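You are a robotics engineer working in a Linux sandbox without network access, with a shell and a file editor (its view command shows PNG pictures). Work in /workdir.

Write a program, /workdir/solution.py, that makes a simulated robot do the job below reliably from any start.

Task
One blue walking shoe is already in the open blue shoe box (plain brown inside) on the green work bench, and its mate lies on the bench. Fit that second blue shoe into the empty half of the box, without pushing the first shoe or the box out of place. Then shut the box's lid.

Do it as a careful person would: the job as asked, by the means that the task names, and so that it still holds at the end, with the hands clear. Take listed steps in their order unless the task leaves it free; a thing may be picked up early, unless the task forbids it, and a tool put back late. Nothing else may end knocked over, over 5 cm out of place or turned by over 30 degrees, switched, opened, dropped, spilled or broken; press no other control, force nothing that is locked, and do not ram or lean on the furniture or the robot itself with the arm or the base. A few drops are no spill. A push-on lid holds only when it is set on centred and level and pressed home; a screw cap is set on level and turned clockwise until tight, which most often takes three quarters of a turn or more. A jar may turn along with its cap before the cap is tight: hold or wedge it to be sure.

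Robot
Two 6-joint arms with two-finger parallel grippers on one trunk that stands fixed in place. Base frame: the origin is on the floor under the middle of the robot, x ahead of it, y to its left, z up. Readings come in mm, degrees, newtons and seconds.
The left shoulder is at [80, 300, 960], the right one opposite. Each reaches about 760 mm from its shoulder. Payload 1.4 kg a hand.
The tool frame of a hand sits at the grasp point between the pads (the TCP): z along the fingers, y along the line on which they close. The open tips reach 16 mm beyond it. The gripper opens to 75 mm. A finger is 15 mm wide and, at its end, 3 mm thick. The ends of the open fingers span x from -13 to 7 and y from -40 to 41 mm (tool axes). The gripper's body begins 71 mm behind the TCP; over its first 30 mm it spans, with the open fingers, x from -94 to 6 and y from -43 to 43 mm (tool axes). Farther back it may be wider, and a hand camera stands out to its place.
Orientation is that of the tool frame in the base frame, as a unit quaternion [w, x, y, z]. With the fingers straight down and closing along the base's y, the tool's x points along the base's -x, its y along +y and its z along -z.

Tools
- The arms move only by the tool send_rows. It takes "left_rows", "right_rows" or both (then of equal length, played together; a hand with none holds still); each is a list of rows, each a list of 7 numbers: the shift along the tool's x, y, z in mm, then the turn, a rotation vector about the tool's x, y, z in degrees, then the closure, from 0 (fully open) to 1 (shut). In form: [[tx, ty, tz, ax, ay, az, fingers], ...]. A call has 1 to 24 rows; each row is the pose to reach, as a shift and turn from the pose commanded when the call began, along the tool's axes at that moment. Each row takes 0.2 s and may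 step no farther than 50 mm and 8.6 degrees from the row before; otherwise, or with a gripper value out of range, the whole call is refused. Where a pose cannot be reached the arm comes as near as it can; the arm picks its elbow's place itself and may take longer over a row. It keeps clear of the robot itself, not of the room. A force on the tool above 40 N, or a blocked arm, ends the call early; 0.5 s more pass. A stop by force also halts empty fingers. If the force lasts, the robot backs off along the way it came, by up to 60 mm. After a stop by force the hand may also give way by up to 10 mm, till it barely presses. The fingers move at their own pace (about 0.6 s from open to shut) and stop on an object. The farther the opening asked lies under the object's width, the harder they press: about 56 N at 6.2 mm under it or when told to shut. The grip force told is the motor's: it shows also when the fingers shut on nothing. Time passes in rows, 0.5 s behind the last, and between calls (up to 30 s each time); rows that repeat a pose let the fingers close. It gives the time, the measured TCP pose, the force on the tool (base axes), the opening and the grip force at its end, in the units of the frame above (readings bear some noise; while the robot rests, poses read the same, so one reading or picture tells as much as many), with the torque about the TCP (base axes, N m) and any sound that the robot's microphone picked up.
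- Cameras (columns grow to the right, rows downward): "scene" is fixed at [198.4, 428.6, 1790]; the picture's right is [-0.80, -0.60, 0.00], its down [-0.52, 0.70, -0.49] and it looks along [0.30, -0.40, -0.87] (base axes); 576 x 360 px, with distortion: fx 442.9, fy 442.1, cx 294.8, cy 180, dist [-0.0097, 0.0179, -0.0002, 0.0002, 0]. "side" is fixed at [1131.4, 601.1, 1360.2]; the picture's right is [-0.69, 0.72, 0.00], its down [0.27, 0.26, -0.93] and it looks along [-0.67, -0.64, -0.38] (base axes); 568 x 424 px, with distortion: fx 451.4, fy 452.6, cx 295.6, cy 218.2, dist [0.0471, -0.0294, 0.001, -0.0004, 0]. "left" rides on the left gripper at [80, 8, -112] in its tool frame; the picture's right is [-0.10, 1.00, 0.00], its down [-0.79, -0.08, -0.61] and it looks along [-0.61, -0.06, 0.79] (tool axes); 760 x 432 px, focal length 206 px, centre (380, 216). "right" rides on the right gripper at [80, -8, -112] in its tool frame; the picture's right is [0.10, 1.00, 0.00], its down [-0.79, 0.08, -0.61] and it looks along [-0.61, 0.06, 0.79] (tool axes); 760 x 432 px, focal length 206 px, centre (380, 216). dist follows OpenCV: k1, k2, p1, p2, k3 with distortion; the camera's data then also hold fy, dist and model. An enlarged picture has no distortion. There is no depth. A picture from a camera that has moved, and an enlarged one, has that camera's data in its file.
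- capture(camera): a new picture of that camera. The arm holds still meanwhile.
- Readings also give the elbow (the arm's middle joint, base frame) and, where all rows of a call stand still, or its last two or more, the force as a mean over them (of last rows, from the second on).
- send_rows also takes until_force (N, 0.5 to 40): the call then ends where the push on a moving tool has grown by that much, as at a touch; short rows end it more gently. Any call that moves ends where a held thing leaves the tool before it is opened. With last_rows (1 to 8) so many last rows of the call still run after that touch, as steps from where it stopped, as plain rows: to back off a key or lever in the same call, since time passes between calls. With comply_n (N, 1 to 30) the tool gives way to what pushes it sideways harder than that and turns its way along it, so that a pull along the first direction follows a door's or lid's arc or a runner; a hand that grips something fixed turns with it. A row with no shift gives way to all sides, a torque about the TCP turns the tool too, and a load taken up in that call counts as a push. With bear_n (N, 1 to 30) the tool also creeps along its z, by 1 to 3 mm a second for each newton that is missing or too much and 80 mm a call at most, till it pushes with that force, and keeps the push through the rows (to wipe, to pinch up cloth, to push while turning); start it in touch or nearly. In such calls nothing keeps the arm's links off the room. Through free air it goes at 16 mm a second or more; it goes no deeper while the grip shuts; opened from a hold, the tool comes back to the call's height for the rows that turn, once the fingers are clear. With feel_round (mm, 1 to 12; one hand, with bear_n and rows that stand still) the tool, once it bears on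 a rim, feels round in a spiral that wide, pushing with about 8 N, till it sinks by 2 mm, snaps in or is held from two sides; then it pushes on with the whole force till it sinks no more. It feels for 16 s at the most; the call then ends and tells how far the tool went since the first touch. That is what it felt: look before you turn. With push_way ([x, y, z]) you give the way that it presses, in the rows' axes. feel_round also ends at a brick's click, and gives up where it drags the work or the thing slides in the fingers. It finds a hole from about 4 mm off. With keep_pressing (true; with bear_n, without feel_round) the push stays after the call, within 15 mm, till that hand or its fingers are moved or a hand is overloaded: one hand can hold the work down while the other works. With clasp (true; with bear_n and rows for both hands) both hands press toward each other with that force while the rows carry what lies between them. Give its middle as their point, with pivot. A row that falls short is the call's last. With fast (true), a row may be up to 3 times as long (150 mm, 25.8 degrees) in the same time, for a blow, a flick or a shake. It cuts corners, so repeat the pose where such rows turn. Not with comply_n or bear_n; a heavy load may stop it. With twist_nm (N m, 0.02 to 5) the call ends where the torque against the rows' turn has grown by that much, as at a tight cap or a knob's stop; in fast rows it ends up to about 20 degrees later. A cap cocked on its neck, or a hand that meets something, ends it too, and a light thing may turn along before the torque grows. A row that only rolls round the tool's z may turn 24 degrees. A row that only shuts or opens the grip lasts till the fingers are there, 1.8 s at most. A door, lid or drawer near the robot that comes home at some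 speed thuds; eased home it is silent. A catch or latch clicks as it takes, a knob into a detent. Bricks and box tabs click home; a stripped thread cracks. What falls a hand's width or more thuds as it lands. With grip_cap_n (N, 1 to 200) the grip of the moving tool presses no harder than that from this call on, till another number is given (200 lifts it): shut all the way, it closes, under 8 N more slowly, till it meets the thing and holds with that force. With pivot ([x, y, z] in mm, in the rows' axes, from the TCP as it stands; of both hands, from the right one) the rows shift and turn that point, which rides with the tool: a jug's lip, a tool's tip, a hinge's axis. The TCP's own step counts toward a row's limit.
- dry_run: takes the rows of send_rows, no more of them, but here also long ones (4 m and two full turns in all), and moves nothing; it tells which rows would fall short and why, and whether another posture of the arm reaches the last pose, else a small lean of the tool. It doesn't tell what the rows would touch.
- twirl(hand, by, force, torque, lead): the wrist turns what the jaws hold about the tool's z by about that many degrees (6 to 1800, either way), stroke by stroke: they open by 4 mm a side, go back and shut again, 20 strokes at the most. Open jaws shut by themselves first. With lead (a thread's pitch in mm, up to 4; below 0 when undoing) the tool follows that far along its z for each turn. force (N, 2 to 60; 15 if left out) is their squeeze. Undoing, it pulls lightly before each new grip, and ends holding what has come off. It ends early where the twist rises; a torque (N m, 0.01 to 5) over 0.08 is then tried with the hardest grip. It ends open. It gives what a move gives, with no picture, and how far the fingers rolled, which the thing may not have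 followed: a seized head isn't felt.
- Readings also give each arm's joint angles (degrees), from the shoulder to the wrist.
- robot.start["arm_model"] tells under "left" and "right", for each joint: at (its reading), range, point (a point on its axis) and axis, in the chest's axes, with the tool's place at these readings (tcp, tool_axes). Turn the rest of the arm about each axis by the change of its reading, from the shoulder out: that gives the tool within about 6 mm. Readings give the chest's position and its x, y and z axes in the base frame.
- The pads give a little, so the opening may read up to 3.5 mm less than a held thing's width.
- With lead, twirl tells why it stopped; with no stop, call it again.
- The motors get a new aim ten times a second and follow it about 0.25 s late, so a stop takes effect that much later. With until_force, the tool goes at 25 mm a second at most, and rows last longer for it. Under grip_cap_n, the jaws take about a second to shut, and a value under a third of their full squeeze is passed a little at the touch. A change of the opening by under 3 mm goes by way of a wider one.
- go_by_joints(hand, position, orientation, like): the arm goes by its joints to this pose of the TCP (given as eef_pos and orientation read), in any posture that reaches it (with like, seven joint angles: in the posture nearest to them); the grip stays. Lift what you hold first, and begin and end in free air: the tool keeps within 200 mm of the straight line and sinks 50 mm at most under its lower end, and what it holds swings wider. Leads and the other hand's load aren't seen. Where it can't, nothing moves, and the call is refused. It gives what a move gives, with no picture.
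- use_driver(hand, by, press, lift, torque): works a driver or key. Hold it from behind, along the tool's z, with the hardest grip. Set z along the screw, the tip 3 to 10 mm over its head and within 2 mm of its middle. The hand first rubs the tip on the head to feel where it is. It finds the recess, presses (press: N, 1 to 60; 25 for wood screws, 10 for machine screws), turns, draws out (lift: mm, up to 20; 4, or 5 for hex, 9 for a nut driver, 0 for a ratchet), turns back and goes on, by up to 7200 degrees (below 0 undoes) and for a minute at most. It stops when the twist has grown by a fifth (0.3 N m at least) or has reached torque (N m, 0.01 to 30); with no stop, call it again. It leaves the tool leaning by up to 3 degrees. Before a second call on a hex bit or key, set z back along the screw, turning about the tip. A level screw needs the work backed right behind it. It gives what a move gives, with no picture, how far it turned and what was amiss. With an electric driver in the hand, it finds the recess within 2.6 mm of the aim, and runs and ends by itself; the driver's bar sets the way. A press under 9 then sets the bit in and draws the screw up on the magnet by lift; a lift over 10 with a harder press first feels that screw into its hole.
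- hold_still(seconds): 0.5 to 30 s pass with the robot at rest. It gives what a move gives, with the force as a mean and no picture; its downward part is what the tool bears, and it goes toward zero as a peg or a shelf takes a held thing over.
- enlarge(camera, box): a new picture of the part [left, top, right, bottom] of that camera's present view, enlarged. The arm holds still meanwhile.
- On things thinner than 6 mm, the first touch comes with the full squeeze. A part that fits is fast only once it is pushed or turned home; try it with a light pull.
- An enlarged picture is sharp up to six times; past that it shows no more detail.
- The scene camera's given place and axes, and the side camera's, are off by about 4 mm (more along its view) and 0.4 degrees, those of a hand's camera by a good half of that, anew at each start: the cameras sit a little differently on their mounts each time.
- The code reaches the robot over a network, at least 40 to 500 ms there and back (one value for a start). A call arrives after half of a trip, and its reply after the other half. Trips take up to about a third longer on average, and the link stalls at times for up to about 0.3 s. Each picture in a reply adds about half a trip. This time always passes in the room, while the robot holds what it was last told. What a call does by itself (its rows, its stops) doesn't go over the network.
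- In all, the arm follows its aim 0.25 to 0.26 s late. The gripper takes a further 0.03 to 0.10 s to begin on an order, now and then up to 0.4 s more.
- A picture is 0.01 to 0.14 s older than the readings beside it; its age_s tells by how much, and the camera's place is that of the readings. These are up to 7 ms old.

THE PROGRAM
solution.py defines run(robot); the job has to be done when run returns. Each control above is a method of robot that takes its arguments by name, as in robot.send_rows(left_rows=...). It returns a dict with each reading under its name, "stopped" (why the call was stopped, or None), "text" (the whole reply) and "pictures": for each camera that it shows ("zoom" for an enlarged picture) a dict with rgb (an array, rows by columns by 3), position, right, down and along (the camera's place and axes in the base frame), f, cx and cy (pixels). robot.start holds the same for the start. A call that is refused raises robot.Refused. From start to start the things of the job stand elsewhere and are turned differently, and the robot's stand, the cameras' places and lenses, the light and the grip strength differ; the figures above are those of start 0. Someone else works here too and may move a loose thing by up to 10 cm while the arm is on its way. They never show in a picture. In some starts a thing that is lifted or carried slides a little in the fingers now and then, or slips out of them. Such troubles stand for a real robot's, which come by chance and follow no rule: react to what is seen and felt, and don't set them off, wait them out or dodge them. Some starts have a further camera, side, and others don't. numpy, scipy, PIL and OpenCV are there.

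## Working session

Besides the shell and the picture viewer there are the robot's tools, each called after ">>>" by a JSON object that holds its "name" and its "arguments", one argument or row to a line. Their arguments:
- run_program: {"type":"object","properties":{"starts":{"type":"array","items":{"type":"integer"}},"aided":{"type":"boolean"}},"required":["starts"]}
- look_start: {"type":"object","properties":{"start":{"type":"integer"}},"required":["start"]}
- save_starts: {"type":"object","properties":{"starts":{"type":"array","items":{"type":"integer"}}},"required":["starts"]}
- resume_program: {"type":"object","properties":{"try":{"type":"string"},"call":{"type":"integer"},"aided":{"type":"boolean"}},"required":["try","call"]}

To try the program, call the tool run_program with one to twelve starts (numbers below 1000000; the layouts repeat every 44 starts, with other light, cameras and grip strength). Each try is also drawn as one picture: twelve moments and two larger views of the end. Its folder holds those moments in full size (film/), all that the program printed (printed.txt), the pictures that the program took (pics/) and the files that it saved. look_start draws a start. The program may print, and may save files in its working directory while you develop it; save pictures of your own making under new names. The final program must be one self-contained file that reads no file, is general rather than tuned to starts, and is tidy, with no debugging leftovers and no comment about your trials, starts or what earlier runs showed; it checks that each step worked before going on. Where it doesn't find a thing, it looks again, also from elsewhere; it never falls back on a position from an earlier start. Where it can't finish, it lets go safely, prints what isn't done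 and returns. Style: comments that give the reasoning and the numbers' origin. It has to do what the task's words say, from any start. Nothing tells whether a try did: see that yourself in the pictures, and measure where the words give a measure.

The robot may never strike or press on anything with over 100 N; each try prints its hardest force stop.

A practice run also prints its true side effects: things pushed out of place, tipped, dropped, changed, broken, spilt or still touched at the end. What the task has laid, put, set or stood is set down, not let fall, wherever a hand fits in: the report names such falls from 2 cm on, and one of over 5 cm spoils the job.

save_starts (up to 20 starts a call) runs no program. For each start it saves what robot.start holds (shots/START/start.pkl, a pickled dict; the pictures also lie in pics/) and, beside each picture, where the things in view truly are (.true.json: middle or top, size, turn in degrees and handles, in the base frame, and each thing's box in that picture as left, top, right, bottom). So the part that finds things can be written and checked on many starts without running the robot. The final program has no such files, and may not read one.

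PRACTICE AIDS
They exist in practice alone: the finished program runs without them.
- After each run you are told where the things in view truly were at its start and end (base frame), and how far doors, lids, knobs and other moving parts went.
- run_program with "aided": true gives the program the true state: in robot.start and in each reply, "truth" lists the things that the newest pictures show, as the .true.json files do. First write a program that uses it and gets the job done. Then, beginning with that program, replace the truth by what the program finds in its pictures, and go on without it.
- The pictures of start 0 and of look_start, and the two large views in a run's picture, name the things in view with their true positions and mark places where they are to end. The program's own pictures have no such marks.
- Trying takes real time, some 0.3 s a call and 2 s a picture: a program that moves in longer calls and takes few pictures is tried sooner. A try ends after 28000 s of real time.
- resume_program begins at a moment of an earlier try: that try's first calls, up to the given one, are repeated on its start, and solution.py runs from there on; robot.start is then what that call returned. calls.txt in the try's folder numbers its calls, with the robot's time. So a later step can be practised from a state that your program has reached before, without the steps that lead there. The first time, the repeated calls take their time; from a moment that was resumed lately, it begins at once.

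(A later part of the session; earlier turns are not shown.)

>>> {"name": "run_program", "arguments": {
  "starts": [51,52,53,54,55,56],
  "aided": true
}}

```text
start 51: the program ran to its end; ended at 251 s after 110 calls; force stops 0; side effects: none; picture: runs/013_start51/film.png
truly, at the start (base frame, mm): walking shoe middle [509.0, -271.0, 819.0], turned -23.0 degrees; blue shoe box top [595.0, -7.0, 783.0], turned 11.0 degrees; blue shoe box lid middle [556.0, 202.0, 948.0], turned to 150.0 degrees (shut 0.0, open 150.0); right bench drawer middle [506.0, -387.0, 662.0], slid to 0.0 (shut 0.0, open 330.0); middle bench drawer middle [506.0, 120.0, 662.0], slid to 0.0 (shut 0.0, open 330.0); sole brush middle [650.0, -464.0, 797.0], turned -70.0 degrees; olive duster middle [706.0, 234.0, 793.0], its own corners [[768.0, 296.0, 781.0], [649.0, 275.0, 782.0], [649.0, 205.0, 782.0], [770.0, 199.0, 782.0]], 36% lying open; walking shoe middle [588.0, 45.0, 823.0], turned 11.0 degrees; school shoe middle [721.0, 375.0, 815.0], turned 4.0 degrees; blue shoe box middle [595.0, -7.0, 833.0], turned 11.0 degrees; school shoe middle [719.0, 485.0, 815.0], turned 4.0 degrees; left bench drawer middle [506.0, 627.0, 662.0], slid to 0.0 (shut 0.0, open 330.0); tie of the olive duster middle [805.0, 230.0, 782.0]
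truly, at the end (base frame, mm): walking shoe middle [514.0, -77.0, 885.0], turned 33.0 degrees; blue shoe box top [592.0, -10.0, 783.0], turned 10.0 degrees; blue shoe box lid middle [556.0, 199.0, 948.0], turned to 150.0 degrees (shut 0.0, open 150.0)
truly, parts that move: blue shoe box lid turns from 0 (shut) to 150 (open) degrees: 150 at the start, 150 to 150 on the way, 150 at the end; right bench drawer slides from 0 (shut) to 330 (open) mm: 0 at the start, 0 to 0 on the way, 0 at the end; middle bench drawer slides from 0 (shut) to 330 (open) mm: 0 at the start, 0 to 0 on the way, 0 at the end; left bench drawer slides from 0 (shut) to 330 (open) mm: 0 at the start, 0 to 0 on the way, 0 at the end; right small cupboard door turns from 0 (shut) to 112 (open) degrees: 0 at the start, 0 to 0 on the way, 0 at the end; left small cupboard door turns from 0 (shut) to 112 (open) degrees: 0 at the start, 0 to 0 on the way, 0 at the end
Looking again: the shoe is no longer where it was.
Looking again: DEV DROP.
Looking again: no hand can bring the shoe into the box from where it lies.
Looking again: no hand can bring the shoe into the box from where it lies.
Looking again: no hand can bring the shoe into the box from where it lies.
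Looking again: no hand can bring the shoe into the box from where it lies.
Not done: the second shoe is not in the box and the lid is not shut.  The reason: no hand can bring the shoe into the box from where it lies.

start 52: the program ran to its end; ended at 381 s after 185 calls; force stops 0; side effects: none; picture: runs/013_start52/film.png
truly, at the start (base frame, mm): walking shoe middle [525.0, -335.0, 819.0], turned -6.0 degrees; blue shoe box lid middle [540.0, 232.0, 948.0], turned to 150.0 degrees (shut 0.0, open 150.0); middle bench drawer middle [506.0, 170.0, 662.0], slid to 0.0 (shut 0.0, open 330.0); right bench drawer middle [506.0, -337.0, 662.0], slid to 0.0 (shut 0.0, open 330.0); sole brush middle [698.0, -530.0, 797.0], turned -70.0 degrees; walking shoe middle [607.0, 87.0, 823.0], turned 24.0 degrees; olive duster middle [706.0, 284.0, 793.0], its own corners [[768.0, 346.0, 781.0], [649.0, 325.0, 782.0], [649.0, 255.0, 782.0], [770.0, 249.0, 782.0]], 36% lying open; blue shoe box middle [626.0, 38.0, 833.0], turned 24.0 degrees
truly, at the end (base frame, mm): walking shoe middle [649.0, -11.0, 823.0], turned 24.0 degrees; blue shoe box lid middle [631.0, 27.0, 887.0], turned to -0.0 degrees (shut 0.0, open 150.0)
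truly, parts that move: blue shoe box lid turns from 0 (shut) to 150 (open) degrees: 150 at the start, -0 to 150 on the way, -0 at the end; middle bench drawer slides from 0 (shut) to 330 (open) mm: 0 at the start, 0 to 0 on the way, 0 at the end; right bench drawer slides from 0 (shut) to 330 (open) mm: 0 at the start, 0 to 0 on the way, 0 at the end; right small cupboard door turns from 0 (shut) to 112 (open) degrees: 0 at the start, 0 to 0 on the way, 0 at the end; left small cupboard door turns from 0 (shut) to 112 (open) degrees: 0 at the start, 0 to 0 on the way, 0 at the end
Looking again: DEV DROP.
Done: both shoes are in the box, and its lid is shut.

start 53: the program ran to its end; ended at 243 s after 172 calls; force stops 0; side effects: none; picture: runs/013_start53/film.png
truly, at the start (base frame, mm): walking shoe middle [386.0, -429.0, 819.0], turned 49.0 degrees; blue shoe box top [516.0, -26.0, 783.0], turned 8.0 degrees; blue shoe box lid middle [488.0, 185.0, 948.0], turned to 150.0 degrees (shut 0.0, open 150.0); middle bench drawer middle [456.0, 220.0, 662.0], slid to 0.0 (shut 0.0, open 330.0); olive duster middle [656.0, 334.0, 793.0], its own corners [[718.0, 396.0, 781.0], [599.0, 375.0, 782.0], [599.0, 305.0, 782.0], [720.0, 299.0, 782.0]], 36% lying open; walking shoe middle [512.0, 27.0, 823.0], turned 8.0 degrees; sole brush middle [600.0, -548.0, 797.0], turned -70.0 degrees; school shoe middle [671.0, 475.0, 815.0], turned 4.0 degrees; blue shoe box middle [516.0, -26.0, 833.0], turned 8.0 degrees; tie of the olive duster middle [755.0, 330.0, 782.0]; right bench drawer middle [456.0, -287.0, 662.0], slid to 0.0 (shut 0.0, open 330.0); school shoe middle [669.0, 585.0, 815.0], turned 4.0 degrees; dark shoe brush middle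 [830.0, 330.0, 799.0], turned -84.0 degrees
truly, at the end (base frame, mm): blue shoe box lid middle [517.0, -33.0, 887.0], turned to -0.0 degrees (shut 0.0, open 150.0); sole brush middle [600.0, -548.0, 797.0], turned -70.0 degrees
truly, parts that move: blue shoe box lid turns from 0 (shut) to 150 (open) degrees: 150 at the start, -0 to 150 on the way, -0 at the end; middle bench drawer slides from 0 (shut) to 330 (open) mm: 0 at the start, 0 to 0 on the way, 0 at the end; right bench drawer slides from 0 (shut) to 330 (open) mm: 0 at the start, 0 to 0 on the way, 0 at the end; right small cupboard door turns from 0 (shut) to 112 (open) degrees: 0 at the start, 0 to 0 on the way, 0 at the end; left small cupboard door turns from 0 (shut) to 112 (open) degrees: 0 at the start, 0 to 0 on the way, 0 at the end
Looking again: the shoe is no longer where it was.
Looking again: the right arm did not get there (it fell short).
Done: both shoes are in the box, and its lid is shut.

start 54: the program ran to its end; ended at 430 s after 234 calls; force stops 0; side effects: none; picture: runs/013_start54/film.png
truly, at the start (base frame, mm): walking shoe middle [534.0, -299.0, 819.0], turned 25.0 degrees; blue shoe box lid middle [577.0, 223.0, 948.0], turned to 150.0 degrees (shut 0.0, open 150.0); right bench drawer middle [506.0, -287.0, 662.0], slid to 0.0 (shut 0.0, open 330.0); middle bench drawer middle [506.0, 220.0, 662.0], slid to 0.0 (shut 0.0, open 330.0); sole brush middle [650.0, -543.0, 797.0], turned -70.0 degrees; blue shoe box middle [611.0, 13.0, 833.0], turned 9.0 degrees; walking shoe middle [605.0, 65.0, 823.0], turned 9.0 degrees; olive duster middle [706.0, 334.0, 793.0], its own corners [[768.0, 396.0, 781.0], [649.0, 375.0, 782.0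], [649.0, 305.0, 782.0], [770.0, 299.0, 782.0]], 36% lying open
truly, at the end (base frame, mm): walking shoe middle [612.0, -40.0, 823.0], turned 9.0 degrees; blue shoe box lid middle [612.0, 6.0, 887.0], turned to -0.0 degrees (shut 0.0, open 150.0)
truly, parts that move: blue shoe box lid turns from 0 (shut) to 150 (open) degrees: 150 at the start, -0 to 150 on the way, -0 at the end; right bench drawer slides from 0 (shut) to 330 (open) mm: 0 at the start, 0 to 0 on the way, 0 at the end; middle bench drawer slides from 0 (shut) to 330 (open) mm: 0 at the start, 0 to 0 on the way, 0 at the end; right small cupboard door turns from 0 (shut) to 112 (open) degrees: 0 at the start, 0 to 0 on the way, 0 at the end; left small cupboard door turns from 0 (shut) to 112 (open) degrees: 0 at the start, 0 to 0 on the way, 0 at the end
Looking again: DEV DROP.
Looking again: the shoe slipped out of the fingers.
Looking again: the right arm did not get there (stopped in row 1 (right hand): the held thing left the tool; the commanded pose is now the measured one).
Done: both shoes are in the box, and its lid is shut.

start 55: the program ran to its end; ended at 402 s after 210 calls; force stops 0; side effects: none; picture: runs/013_start55/film.png
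truly, at the start (base frame, mm): walking shoe middle [383.0, -243.0, 819.0], turned -53.0 degrees; blue shoe box lid middle [525.0, 247.0, 948.0], turned to 150.0 degrees (shut 0.0, open 150.0); sole brush middle [600.0, -469.0, 797.0], turned -70.0 degrees; school shoe middle [671.0, 375.0, 815.0], turned 4.0 degrees; school shoe middle [669.0, 485.0, 815.0], turned 4.0 degrees; olive duster middle [656.0, 234.0, 793.0], its own corners [[718.0, 296.0, 781.0], [599.0, 275.0, 782.0], [599.0, 205.0, 782.0], [720.0, 199.0, 782.0]], 36% lying open; walking shoe middle [505.0, 89.0, 823.0], turned -8.0 degrees; blue shoe box middle [495.0, 37.0, 833.0], turned -8.0 degrees; flat sandal middle [674.0, 637.0, 807.0], turned -12.0 degrees; right small cupboard door middle [824.0, -319.0, 1002.0], turned to 0.0 degrees (shut 0.0, open 112.0)
truly, at the end (base frame, mm): blue shoe box lid middle [494.0, 30.0, 887.0], turned to -0.0 degrees (shut 0.0, open 150.0)
truly, parts that move: blue shoe box lid turns from 0 (shut) to 150 (open) degrees: 150 at the start, -0 to 150 on the way, -0 at the end; right small cupboard door turns from 0 (shut) to 112 (open) degrees: 0 at the start, 0 to 0 on the way, 0 at the end; right bench drawer slides from 0 (shut) to 330 (open) mm: 0 at the start, 0 to 0 on the way, 0 at the end; left small cupboard door turns from 0 (shut) to 112 (open) degrees: 0 at the start, 0 to 0 on the way, 0 at the end
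Looking again: the shoe is no longer where it was.
Looking again: DEV DROP.
Done: both shoes are in the box, and its lid is shut.

start 56: the program ran to its end; ended at 210 s after 92 calls; force stops 0; side effects: none; picture: runs/013_start56/film.png
truly, at the start (base frame, mm): walking shoe middle [438.0, -221.0, 819.0], turned 5.0 degrees; blue shoe box top [567.0, 56.0, 783.0], turned -29.0 degrees; blue shoe box lid middle [671.0, 241.0, 948.0], turned to 150.0 degrees (shut 0.0, open 150.0); right bench drawer middle [506.0, -287.0, 662.0], slid to 0.0 (shut 0.0, open 330.0); middle bench drawer middle [506.0, 220.0, 662.0], slid to 0.0 (shut 0.0, open 330.0); sole brush middle [593.0, -480.0, 797.0], turned -70.0 degrees; walking shoe middle [595.0, 100.0, 823.0], turned -29.0 degrees; blue shoe box middle [567.0, 56.0, 833.0], turned -29.0 degrees; olive duster middle [706.0, 334.0, 793.0], its own corners [[768.0, 396.0, 781.0], [649.0, 375.0, 782.0], [649.0, 305.0, 782.0], [770.0, 299.0, 782.0]], 36% lying open; school shoe middle [721.0, 475.0, 815.0], turned 4.0 degrees; tie of the olive duster middle [805.0, 330.0, 782.0]; school shoe middle [719.0, 585.0, 815.0], turned 4.0 degrees
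truly, at the end (base frame, mm): blue shoe box lid middle [564.0, 50.0, 887.0], turned to -0.0 degrees (shut 0.0, open 150.0)
truly, parts that move: blue shoe box lid turns from 0 (shut) to 150 (open) degrees: 150 at the start, -0 to 150 on the way, -0 at the end; right bench drawer slides from 0 (shut) to 330 (open) mm: 0 at the start, 0 to 0 on the way, 0 at the end; middle bench drawer slides from 0 (shut) to 330 (open) mm: 0 at the start, 0 to 0 on the way, 0 at the end; left small cupboard door turns from 0 (shut) to 112 (open) degrees: 0 at the start, 0 to 0 on the way, 0 at the end; right small cupboard door turns from 0 (shut) to 112 (open) degrees: 0 at the start, 0 to 0 on the way, 0 at the end; left bench drawer slides from 0 (shut) to 330 (open) mm: 0 at the start, 0 to 0 on the way, 0 at the end
Looking again: DEV DROP.
Done: both shoes are in the box, and its lid is shut.
```

```bash
cd /workdir; ls; ls dev dev/src; wc -l dev/src/*
```

```text
dev
pics
runs
shots
solution.py
start0
dev:
build.sh
calib.py
calls.py
colors.py
common.py
dbg.py
feas.py
fillrings.py
fitshoe.py
geo.py
holds.py
mc.py
replay.py
shoe.pkl
sim.py
sol.py
spy.py
src
t_find.py
t_lid.py
t_lid2.py
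t_route.py
tr.py
vis0.py
x1.py
x2.py
x3.py
x_base.py

dev/src:
a_geometry.py
b_shapes.py
c_arm.py
d_vision.py
e_plan.py
f_robot.py
g_job.py
   92 dev/src/a_geometry.py
  131 dev/src/b_shapes.py
   98 dev/src/c_arm.py
  435 dev/src/d_vision.py
  346 dev/src/e_plan.py
  122 dev/src/f_robot.py
  390 dev/src/g_job.py
 1614 total
```

```bash
cd /workdir; cat dev/src/a_*.py dev/src/b_*.py dev/src/c_*.py
```

```text
"""Put the second blue shoe into the empty half of the shoe box and shut the lid.

Shapes of the box and the shoes are fitted to the camera pictures.  The same fit tells how far the
cameras and hands are from where they are read.  The shoe is pinched by the wall of its collar.  The
arms are short, so a planner chooses hand and pinch, and has the shoe turned on the bench or handed
over where no single pinch serves.  A fingertip then swings the lid over.  Units: mm and degrees.
"""
import contextlib
import itertools
from collections import namedtuple

import cv2
import numpy as np
from scipy import ndimage
from scipy.interpolate import CubicSpline
from scipy.spatial import ConvexHull
from scipy.spatial.distance import cdist
from scipy.spatial.transform import Rotation


class Trouble(Exception):
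    """A step of the job could not be done."""


# ---------------------------------------------------------------------------------------------
# Poses: 4 x 4 matrices.  All helpers take stacks of them as well.
# ---------------------------------------------------------------------------------------------

X, Y, Z = np.eye(3)
inverse = np.linalg.inv


def length(vectors):
    return np.linalg.norm(vectors, axis=-1)


def shift(vector):
    vector = np.asarray(vector, float)
    pose = np.tile(np.eye(4), vector.shape[:-1] + (1, 1))
    pose[..., :3, 3] = vector
    return pose


def turn(vector):
    """The pose that turns by a rotation vector."""
    vector = np.asarray(vector, float)
    pose = shift(np.zeros_like(vector))
    matrices = Rotation.from_rotvec(vector.reshape(-1, 3), degrees=True).as_matrix()
    pose[..., :3, :3] = matrices.reshape(vector.shape + (3,))
    return pose


def about(axis, angle):
    return turn(np.multiply.outer(angle, axis))


def turn_of(pose):
    return Rotation.from_matrix(pose[..., :3, :3]).as_rotvec(degrees=True)


def place_of(pose):
    return pose[..., :3, 3]


def tilt_of(pose):
    return np.degrees(np.arccos(np.clip(pose[..., 2, 2], -1, 1)))


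def heading_of(pose):
    return np.degrees(np.arctan2(pose[..., 1, 0], pose[..., 0, 0]))


def apply(pose, points):
    return np.asarray(points, float) @ np.swapaxes(pose[..., :3, :3], -1, -2) + pose[..., None, :3, 3]


def turned_in_place(pose, vector):
    """The pose turned about its own origin by a rotation vector in the base's axes."""
    return shift(place_of(pose)) @ turn(vector) @ shift(-place_of(pose)) @ pose


def between(first, last, count):
    """So many poses on the straight way from one pose to another, both included."""
    part = np.linspace(0, 1, count)
    swing = np.multiply.outer(part, turn_of(inverse(first) @ last))
    return shift(np.multiply.outer(part, place_of(last) - place_of(first))) @ first @ turn(swing)


def grid(*axes):
    return np.array(list(itertools.product(*axes)), float)


# ---------------------------------------------------------------------------------------------
# The things.  Their sizes were measured in enlarged pictures.
# ---------------------------------------------------------------------------------------------

BENCH_Z = 780.0

# Box frame: origin under its middle, x along it, the hinge on the +y side.
BOX_X, BOX_Y, BOX_H = 156.0, 111.0, 106.0       # half length, half width, height
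CARD_THICKNESS = 4.0
BAND = (8.0, 38.0)                              # heights of the cream band round the blue walls
HINGE_H = 112.0                                 # of the shut lid's upper face
LID_DEPTH, FLAP_INSET, FLAP_DEPTH = 212.0, 6.5, 28.0
LID_BAND = (148.0, 192.0)                       # the lid's cream band, from the hinge
LID_OPEN = 150.0                                # where the hinge ends
LID_UPRIGHT = 100.0                             # the fold's friction holds the lid from 70 to 110
LID_TIPPED = 52.0                               # well past that, so its own weight takes it home
LID_SHUT = 3.5                                  # half the angle at which it would stand on its flap

# Shoe frame: origin under its middle, toe to +x.  Rings from the sole up to the collar's inner
# edge, each as x, half width and z at nine stations from the toe to the heel.
SHOE_RINGS = np.array([
    [[125, 113, 79, 36, -9, -53, -91, -116, -125],
     [0, 27, 42, 42.5, 35, 33.5, 34, 23, 0], [6.5, 4, 1.5, 1.5, 2, 1.5, 1, 1, 1]],
    [[125, 113, 79, 36, -9, -54, -91, -117, -125],
     [0, 27, 42, 43, 35, 33, 33.5, 22.5, 0], [16.5, 14, 11.5, 11.5, 12, 11.5, 11, 10.5, 10.5]],
    [[122, 110, 78, 36, -8, -53, -90, -114, -122],
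     [0, 24.5, 39, 39.5, 32, 30.5, 31, 21, 0], [22, 20, 17.5, 17.5, 18, 17.5, 17, 16.5, 16]],
    [[103, 91, 63, 23, -19, -59, -92, -115, -122],
     [0, 20, 33.5, 37, 31.5, 30.5, 30.5, 19, 0], [45, 44.5, 42.5, 39.5, 36, 34, 35, 36, 36.5]],
    [[54, 46, 26, -2, -35, -66, -94, -114, -121],
     [0, 12, 23, 29, 30.5, 31, 28, 17.5, 0], [58.5, 56.5, 54.5, 54.5, 52, 51, 54, 57, 57.5]],
    [[-1, -5, -16, -31, -50, -72, -94, -112, -119],
     [0, 9.5, 17.5, 23, 26, 25.5, 21.5, 12.5, 0], [78, 77.5, 73.5, 69.5, 66.5, 67, 71, 76, 78]],
    [[-5, -9, -18, -33, -50, -71, -92, -108, -114],
     [0, 8.5, 15, 20, 22.5, 22, 18, 10, 0], [76, 74.5, 70.5, 66, 63.5, 64, 68.5, 74, 76.5]],
]).transpose(0, 2, 1)
SHOE_BEND = [0.7, 1.9, 4.3, 2.7, -2.6]          # the middle line's y: a polynomial in x / 125 ...
SHOE_LEAN = 0.036                               # ... plus so much of z
SHOE_MIDDLE = np.array([0.0, 0.0, 35.0])
RING_POINTS = 32

UNKNOWN, BLUE, WHITE, DARK, CARD, ROBOT = range(6)      # what a face looks like


def on_bench(x, y, heading):
    return shift(np.stack(np.broadcast_arrays(x, y, BENCH_Z), -1)) @ about(Z, heading)


def lid_frame(box, angle):
    """Origin in the hinge's middle; the lid lies along -y, and z points out of its blue face."""
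    return box @ shift([0, BOX_Y, HINGE_H]) @ about(-X, angle)


class Mesh:
    """Triangles with a look for either side, and their edges with the faces that meet there."""

    def __init__(self, points, quads, fronts, backs):
        self.points = np.asarray(points, float)
        self.faces = np.asarray(quads)[:, [[0, 1, 2], [0, 2, 3]]].reshape(-1, 3)
        self.front, self.back = np.repeat(fronts, 2), np.repeat(backs, 2)
        beside = {}
        for index, face in enumerate(self.faces):
            for edge in itertools.combinations(sorted(face), 2):
                beside.setdefault(edge, []).append(index)
        self.edges = np.array(list(beside))
        self.beside = np.array([(faces[0], faces[-1]) for faces in beside.values()])

    @classmethod
    def of_panels(cls, panels):
        corners, fronts, backs = zip(*panels)
        points, index = np.unique(np.reshape(corners, (-1, 3)), axis=0, return_inverse=True)
        return cls(points, index.reshape(-1, 4), fronts, backs)


def shoe_surface():
    """The right shoe as rings of points, from the bottom up."""
    closed = np.concatenate([SHOE_RINGS, (SHOE_RINGS * [1, -1, 1])[:, -2::-1]], axis=1)
    stations = np.linspace(0, 1, closed.shape[1])
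    rings = CubicSpline(stations, closed, axis=1, bc_type="periodic")(np.arange(RING_POINTS) / RING_POINTS)
    upper = CubicSpline(np.arange(4), rings[2:6])(np.linspace(0, 3, 8))
    rings = np.concatenate([rings[:2], upper, rings[6:]])
    rings[..., 1] += np.polyval(SHOE_BEND, rings[..., 0] / 125) + SHOE_LEAN * rings[..., 2]
    return rings


def shoe_mesh(rings):
    n = RING_POINTS
    sole = [(i, n - 1 - i, n - 2 - i, i + 1) for i in range(n // 2 - 1)]
    sides = [(j + i, j + (i + 1) % n, j + n + (i + 1) % n, j + n + i)
             for j in range(0, n * (len(rings) - 1), n) for i in range(n)]
    fronts = [WHITE] * (len(sole) + 2 * n) + [BLUE] * (len(sides) - 2 * n)
    return Mesh(rings.reshape(-1, 3), sole + sides, fronts, [DARK] * len(fronts))


def box_mesh():
    corners = [(-BOX_X, -BOX_Y), (BOX_X, -BOX_Y), (BOX_X, BOX_Y), (-BOX_X, BOX_Y)]
    heights = (0, *BAND, BOX_H)
    panels = [([(*corner, 0) for corner in corners[::-1]], BLUE, CARD)]
    for a, b in zip(corners, corners[1:] + corners[:1]):
        for low, high, look in zip(heights, heights[1:], (BLUE, WHITE, BLUE)):
            panels.append(([(*a, low), (*b, low), (*b, high), (*a, high)], look, CARD))
    return Mesh.of_panels(panels)


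def lid_mesh():
    x, y = BOX_X - FLAP_INSET, -LID_DEPTH
    panels = [([(-x, y, -FLAP_DEPTH), (x, y, -FLAP_DEPTH), (x, y, 0), (-x, y, 0)], CARD, CARD)]
    depths = (0, *LID_BAND, LID_DEPTH)
    for near, far, look in zip(depths, depths[1:], (BLUE, WHITE, BLUE)):
        panels.append(([(-BOX_X, -far, 0), (BOX_X, -far, 0), (BOX_X, -near, 0), (-BOX_X, -near, 0)], look, CARD))
    return Mesh.of_panels(panels)


SHOE_SURFACE = shoe_surface()
RIGHT_SHOE = shoe_mesh(SHOE_SURFACE)
LEFT_SHOE = shoe_mesh(SHOE_SURFACE[:, ::-1] * [1, -1, 1])
BOX, LID = box_mesh(), lid_mesh()

# For clearances, things at rest are blocks (low corner, high corner) and moving ones are balls.
WALL_BLOCKS = [((-BOX_X, -BOX_Y, 0), (BOX_X, CARD_THICKNESS - BOX_Y, BOX_H)),
               ((-BOX_X, BOX_Y - CARD_THICKNESS, 0), (BOX_X, BOX_Y, BOX_H)),
               ((-BOX_X, -BOX_Y, 0), (CARD_THICKNESS - BOX_X, BOX_Y, BOX_H)),
               ((BOX_X - CARD_THICKNESS, -BOX_Y, 0), (BOX_X, BOX_Y, BOX_H))]
LID_BLOCKS = [((-BOX_X, -LID_DEPTH, -2), (BOX_X, 0, 2)),
              ((-BOX_X, -LID_DEPTH, -FLAP_DEPTH), (BOX_X, FLAP_INSET - LID_DEPTH, 0))]
SHOE_BLOCKS = [((-125, -35, 0), (5, 33, 78)), ((0, -44, 0), (125, 44, 40)), ((0, -30, 0), (80, 30, 66))]
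SHOE_BALLS = np.concatenate([
    np.c_[SHOE_SURFACE[1, :, :2] * [0.93, 0.8], np.full((RING_POINTS, 2), 9.0)],
    [(-95, 0, 48, 30), (-60, 0, 36, 33), (-15, 0, 42, 35), (25, 0, 35, 35), (60, 0, 29, 29), (95, 3, 25, 24)]])


# ---------------------------------------------------------------------------------------------
# The arms.  Lengths and ranges are those of robot.start["arm_model"].  A posture is six angles,
# counted alike for both arms: swing, shoulder, elbow, wrist pitch, wrist yaw and roll.
# ---------------------------------------------------------------------------------------------

SIDE = {"left": 1, "right": -1}
OTHER = {"left": "right", "right": "left"}
SHOULDER_OUT, UPPER_ARM, FOREARM, WRIST = 20.0, 264.0, 252.2, 74.0
ELBOW_STRAIGHT = 13.76
WRIST_TO_TCP = np.array([44.0, 0.0, 166.3])
# The elbow stops 14 degrees short of straight, where small steps would need large swings.
LOWEST = np.array([-120, -70, ELBOW_STRAIGHT + 14, -88, -88, -118])
HIGHEST = np.array([120, 118, 175, 88, 88, 118])
# Roughly how far the hand travels for a degree of each joint.
MM_PER_DEGREE = np.array([8.0, 8.0, 6.5, 4.5, 3.5, 2.5])
FULL_GAP = 75.0

# Balls (x, y, z, radius) that cover the hand, in the tool frame.  A finger is a wedge that widens
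# toward -x; its y counts outward from its pad.
FINGER_BALLS = np.array([(x, y, z, radius) for z, y, radius, xs in (
    (13, 1.5, 3.5, (-8, 1)), (2, 3, 5, (-13, -1)), (-12, 5, 6.5, (-24, -12, -1)),
    (-27, 8, 9, (-37, -20, -4)), (-45, 12, 12, (-52, -30, -6)), (-60, 13, 13, (-80, -56, -32, -6))) for x in xs])
BODY_BALLS = np.array([(x, y, -68, 13) for x in (-81, -56, -32, -6) for y in (-30, 30)]
                      + [(-84, 0, -88, 18), (-8, 0, -68, 15)]
                      + [(-44, 0, z, 31) for z in (-95, -120, -145, -175)]
                      + [(x, 0, -120, 8) for x in range(-4, 70, 14)])       # the camera's stalk
FINGERS = 2 * len(FINGER_BALLS)         # an arm's balls begin with so many for the fingers,
HAND = FINGERS + len(BODY_BALLS) + 1    # and with so many for the whole hand and its camera
FOOT_BALLS = np.array([(0, 0, -60, 42), (15, 0, 0, 48)])        # about arm_base
SHOULDERS_FRONT = 170.0
TRUNK_BLOCKS = [((-100, -430, 0), (170, 430, 875)), ((-65, -30, 0), (0, 30, 2000))]    # beam and mast


def arm_base(hand):
    return np.array([60.0, 300.0 * SIDE[hand], 960.0])


def arm_frames(hand, posture):
    """Poses of the shoulder, the elbow, the wrist's pitch and yaw joints, and the tool."""
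    swing, lift, bend, pitch, yaw, roll = np.moveaxis(np.asarray(posture, float), -1, 0)
    shoulder = shift(arm_base(hand)) @ about(Z, swing) @ shift(SHOULDER_OUT * X) @ about(Y, lift)
    elbow = shoulder @ shift(UPPER_ARM * Z) @ about(Y, bend - ELBOW_STRAIGHT)
    wrist = elbow @ shift(FOREARM * Z) @ about(Y, pitch + ELBOW_STRAIGHT)
    palm = wrist @ shift(WRIST * Z)
    return shoulder, elbow, wrist, palm, palm @ about(-X, yaw) @ about(Z, roll) @ shift(WRIST_TO_TCP)


def tool_of(hand, posture):
    return arm_frames(hand, posture)[-1]


def posture_for(hand, tool):
    """The elbow-up posture for a tool pose.  Out of reach, the elbow comes out straight."""
    axes = tool[..., :3, :3]
    x, y, z = np.moveaxis(place_of(tool) - axes @ WRIST_TO_TCP - arm_base(hand), -1, 0)
    swing = np.arctan2(y, x)
    axes = about(-Z, np.degrees(swing))[..., :3, :3] @ axes
    yaw = np.arcsin(np.clip(axes[..., 1, 2], -1, 1))
    roll = np.arctan2(axes[..., 1, 0], axes[..., 1, 1])
    slope = np.arctan2(axes[..., 0, 2], axes[..., 2, 2]) % (2 * np.pi)
    out, up = np.hypot(x, y) - SHOULDER_OUT - WRIST * np.sin(slope), z - WRIST * np.cos(slope)
    cosine = (out ** 2 + up ** 2 - UPPER_ARM ** 2 - FOREARM ** 2) / (2 * UPPER_ARM * FOREARM)
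    bend = np.arccos(np.clip(cosine, -1, 1))
    lift = np.arctan2(out, up) - np.arctan2(FOREARM * np.sin(bend), UPPER_ARM + FOREARM * np.cos(bend))
    bend = bend + np.radians(ELBOW_STRAIGHT)
    return np.degrees(np.stack([swing, lift, bend, slope - lift - bend, yaw, roll], -1))


def slack_of(posture):
    """Degrees left to the nearest limit.  Near straight, the elbow's gain little reach, so count less."""
    return np.minimum((posture - LOWEST) * [1, 1, 0.45, 1, 1, 1], HIGHEST - posture).min(-1)


def travel(first, last):
    return length((last - first) * MM_PER_DEGREE)


def moved_balls(pose, balls):
    centres = apply(pose, balls[:, :3])
    return np.concatenate([centres, np.broadcast_to(balls[:, 3:], centres.shape[:-1] + (1,))], -1)


def hand_balls(hand, gap):
    finger = FINGER_BALLS + [0, gap / 2, 0, 0]
    fingers = np.stack([finger, finger * [1, -1, 1, 1]], 1).reshape(-1, 4)
    return np.concatenate([fingers, BODY_BALLS, [(90, 8 * SIDE[hand], -119, 17)]])


def arm_balls(hand, posture, gap):
    """Balls that cover a whole arm, in the base frame."""
    shoulder, elbow, _, palm, tool = arm_frames(hand, posture)
    upper_arm = np.array([(0, 0, 110, 34), (0, 0, 180, 34), (0, 0, UPPER_ARM, 50)])
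    forearm = np.array([(-45, 0, 45, 42), (-35, 0, 105, 30), (-23, 0, 155, 30), (-11, 0, 205, 32), (0, 0, FOREARM, 44)])
    yaw_motor = np.array([(-60.0, 0, -4, 41)])
    return np.concatenate([moved_balls(tool, hand_balls(hand, gap)), moved_balls(palm, yaw_motor),
                           moved_balls(elbow, forearm), moved_balls(shoulder, upper_arm)], -2)
```

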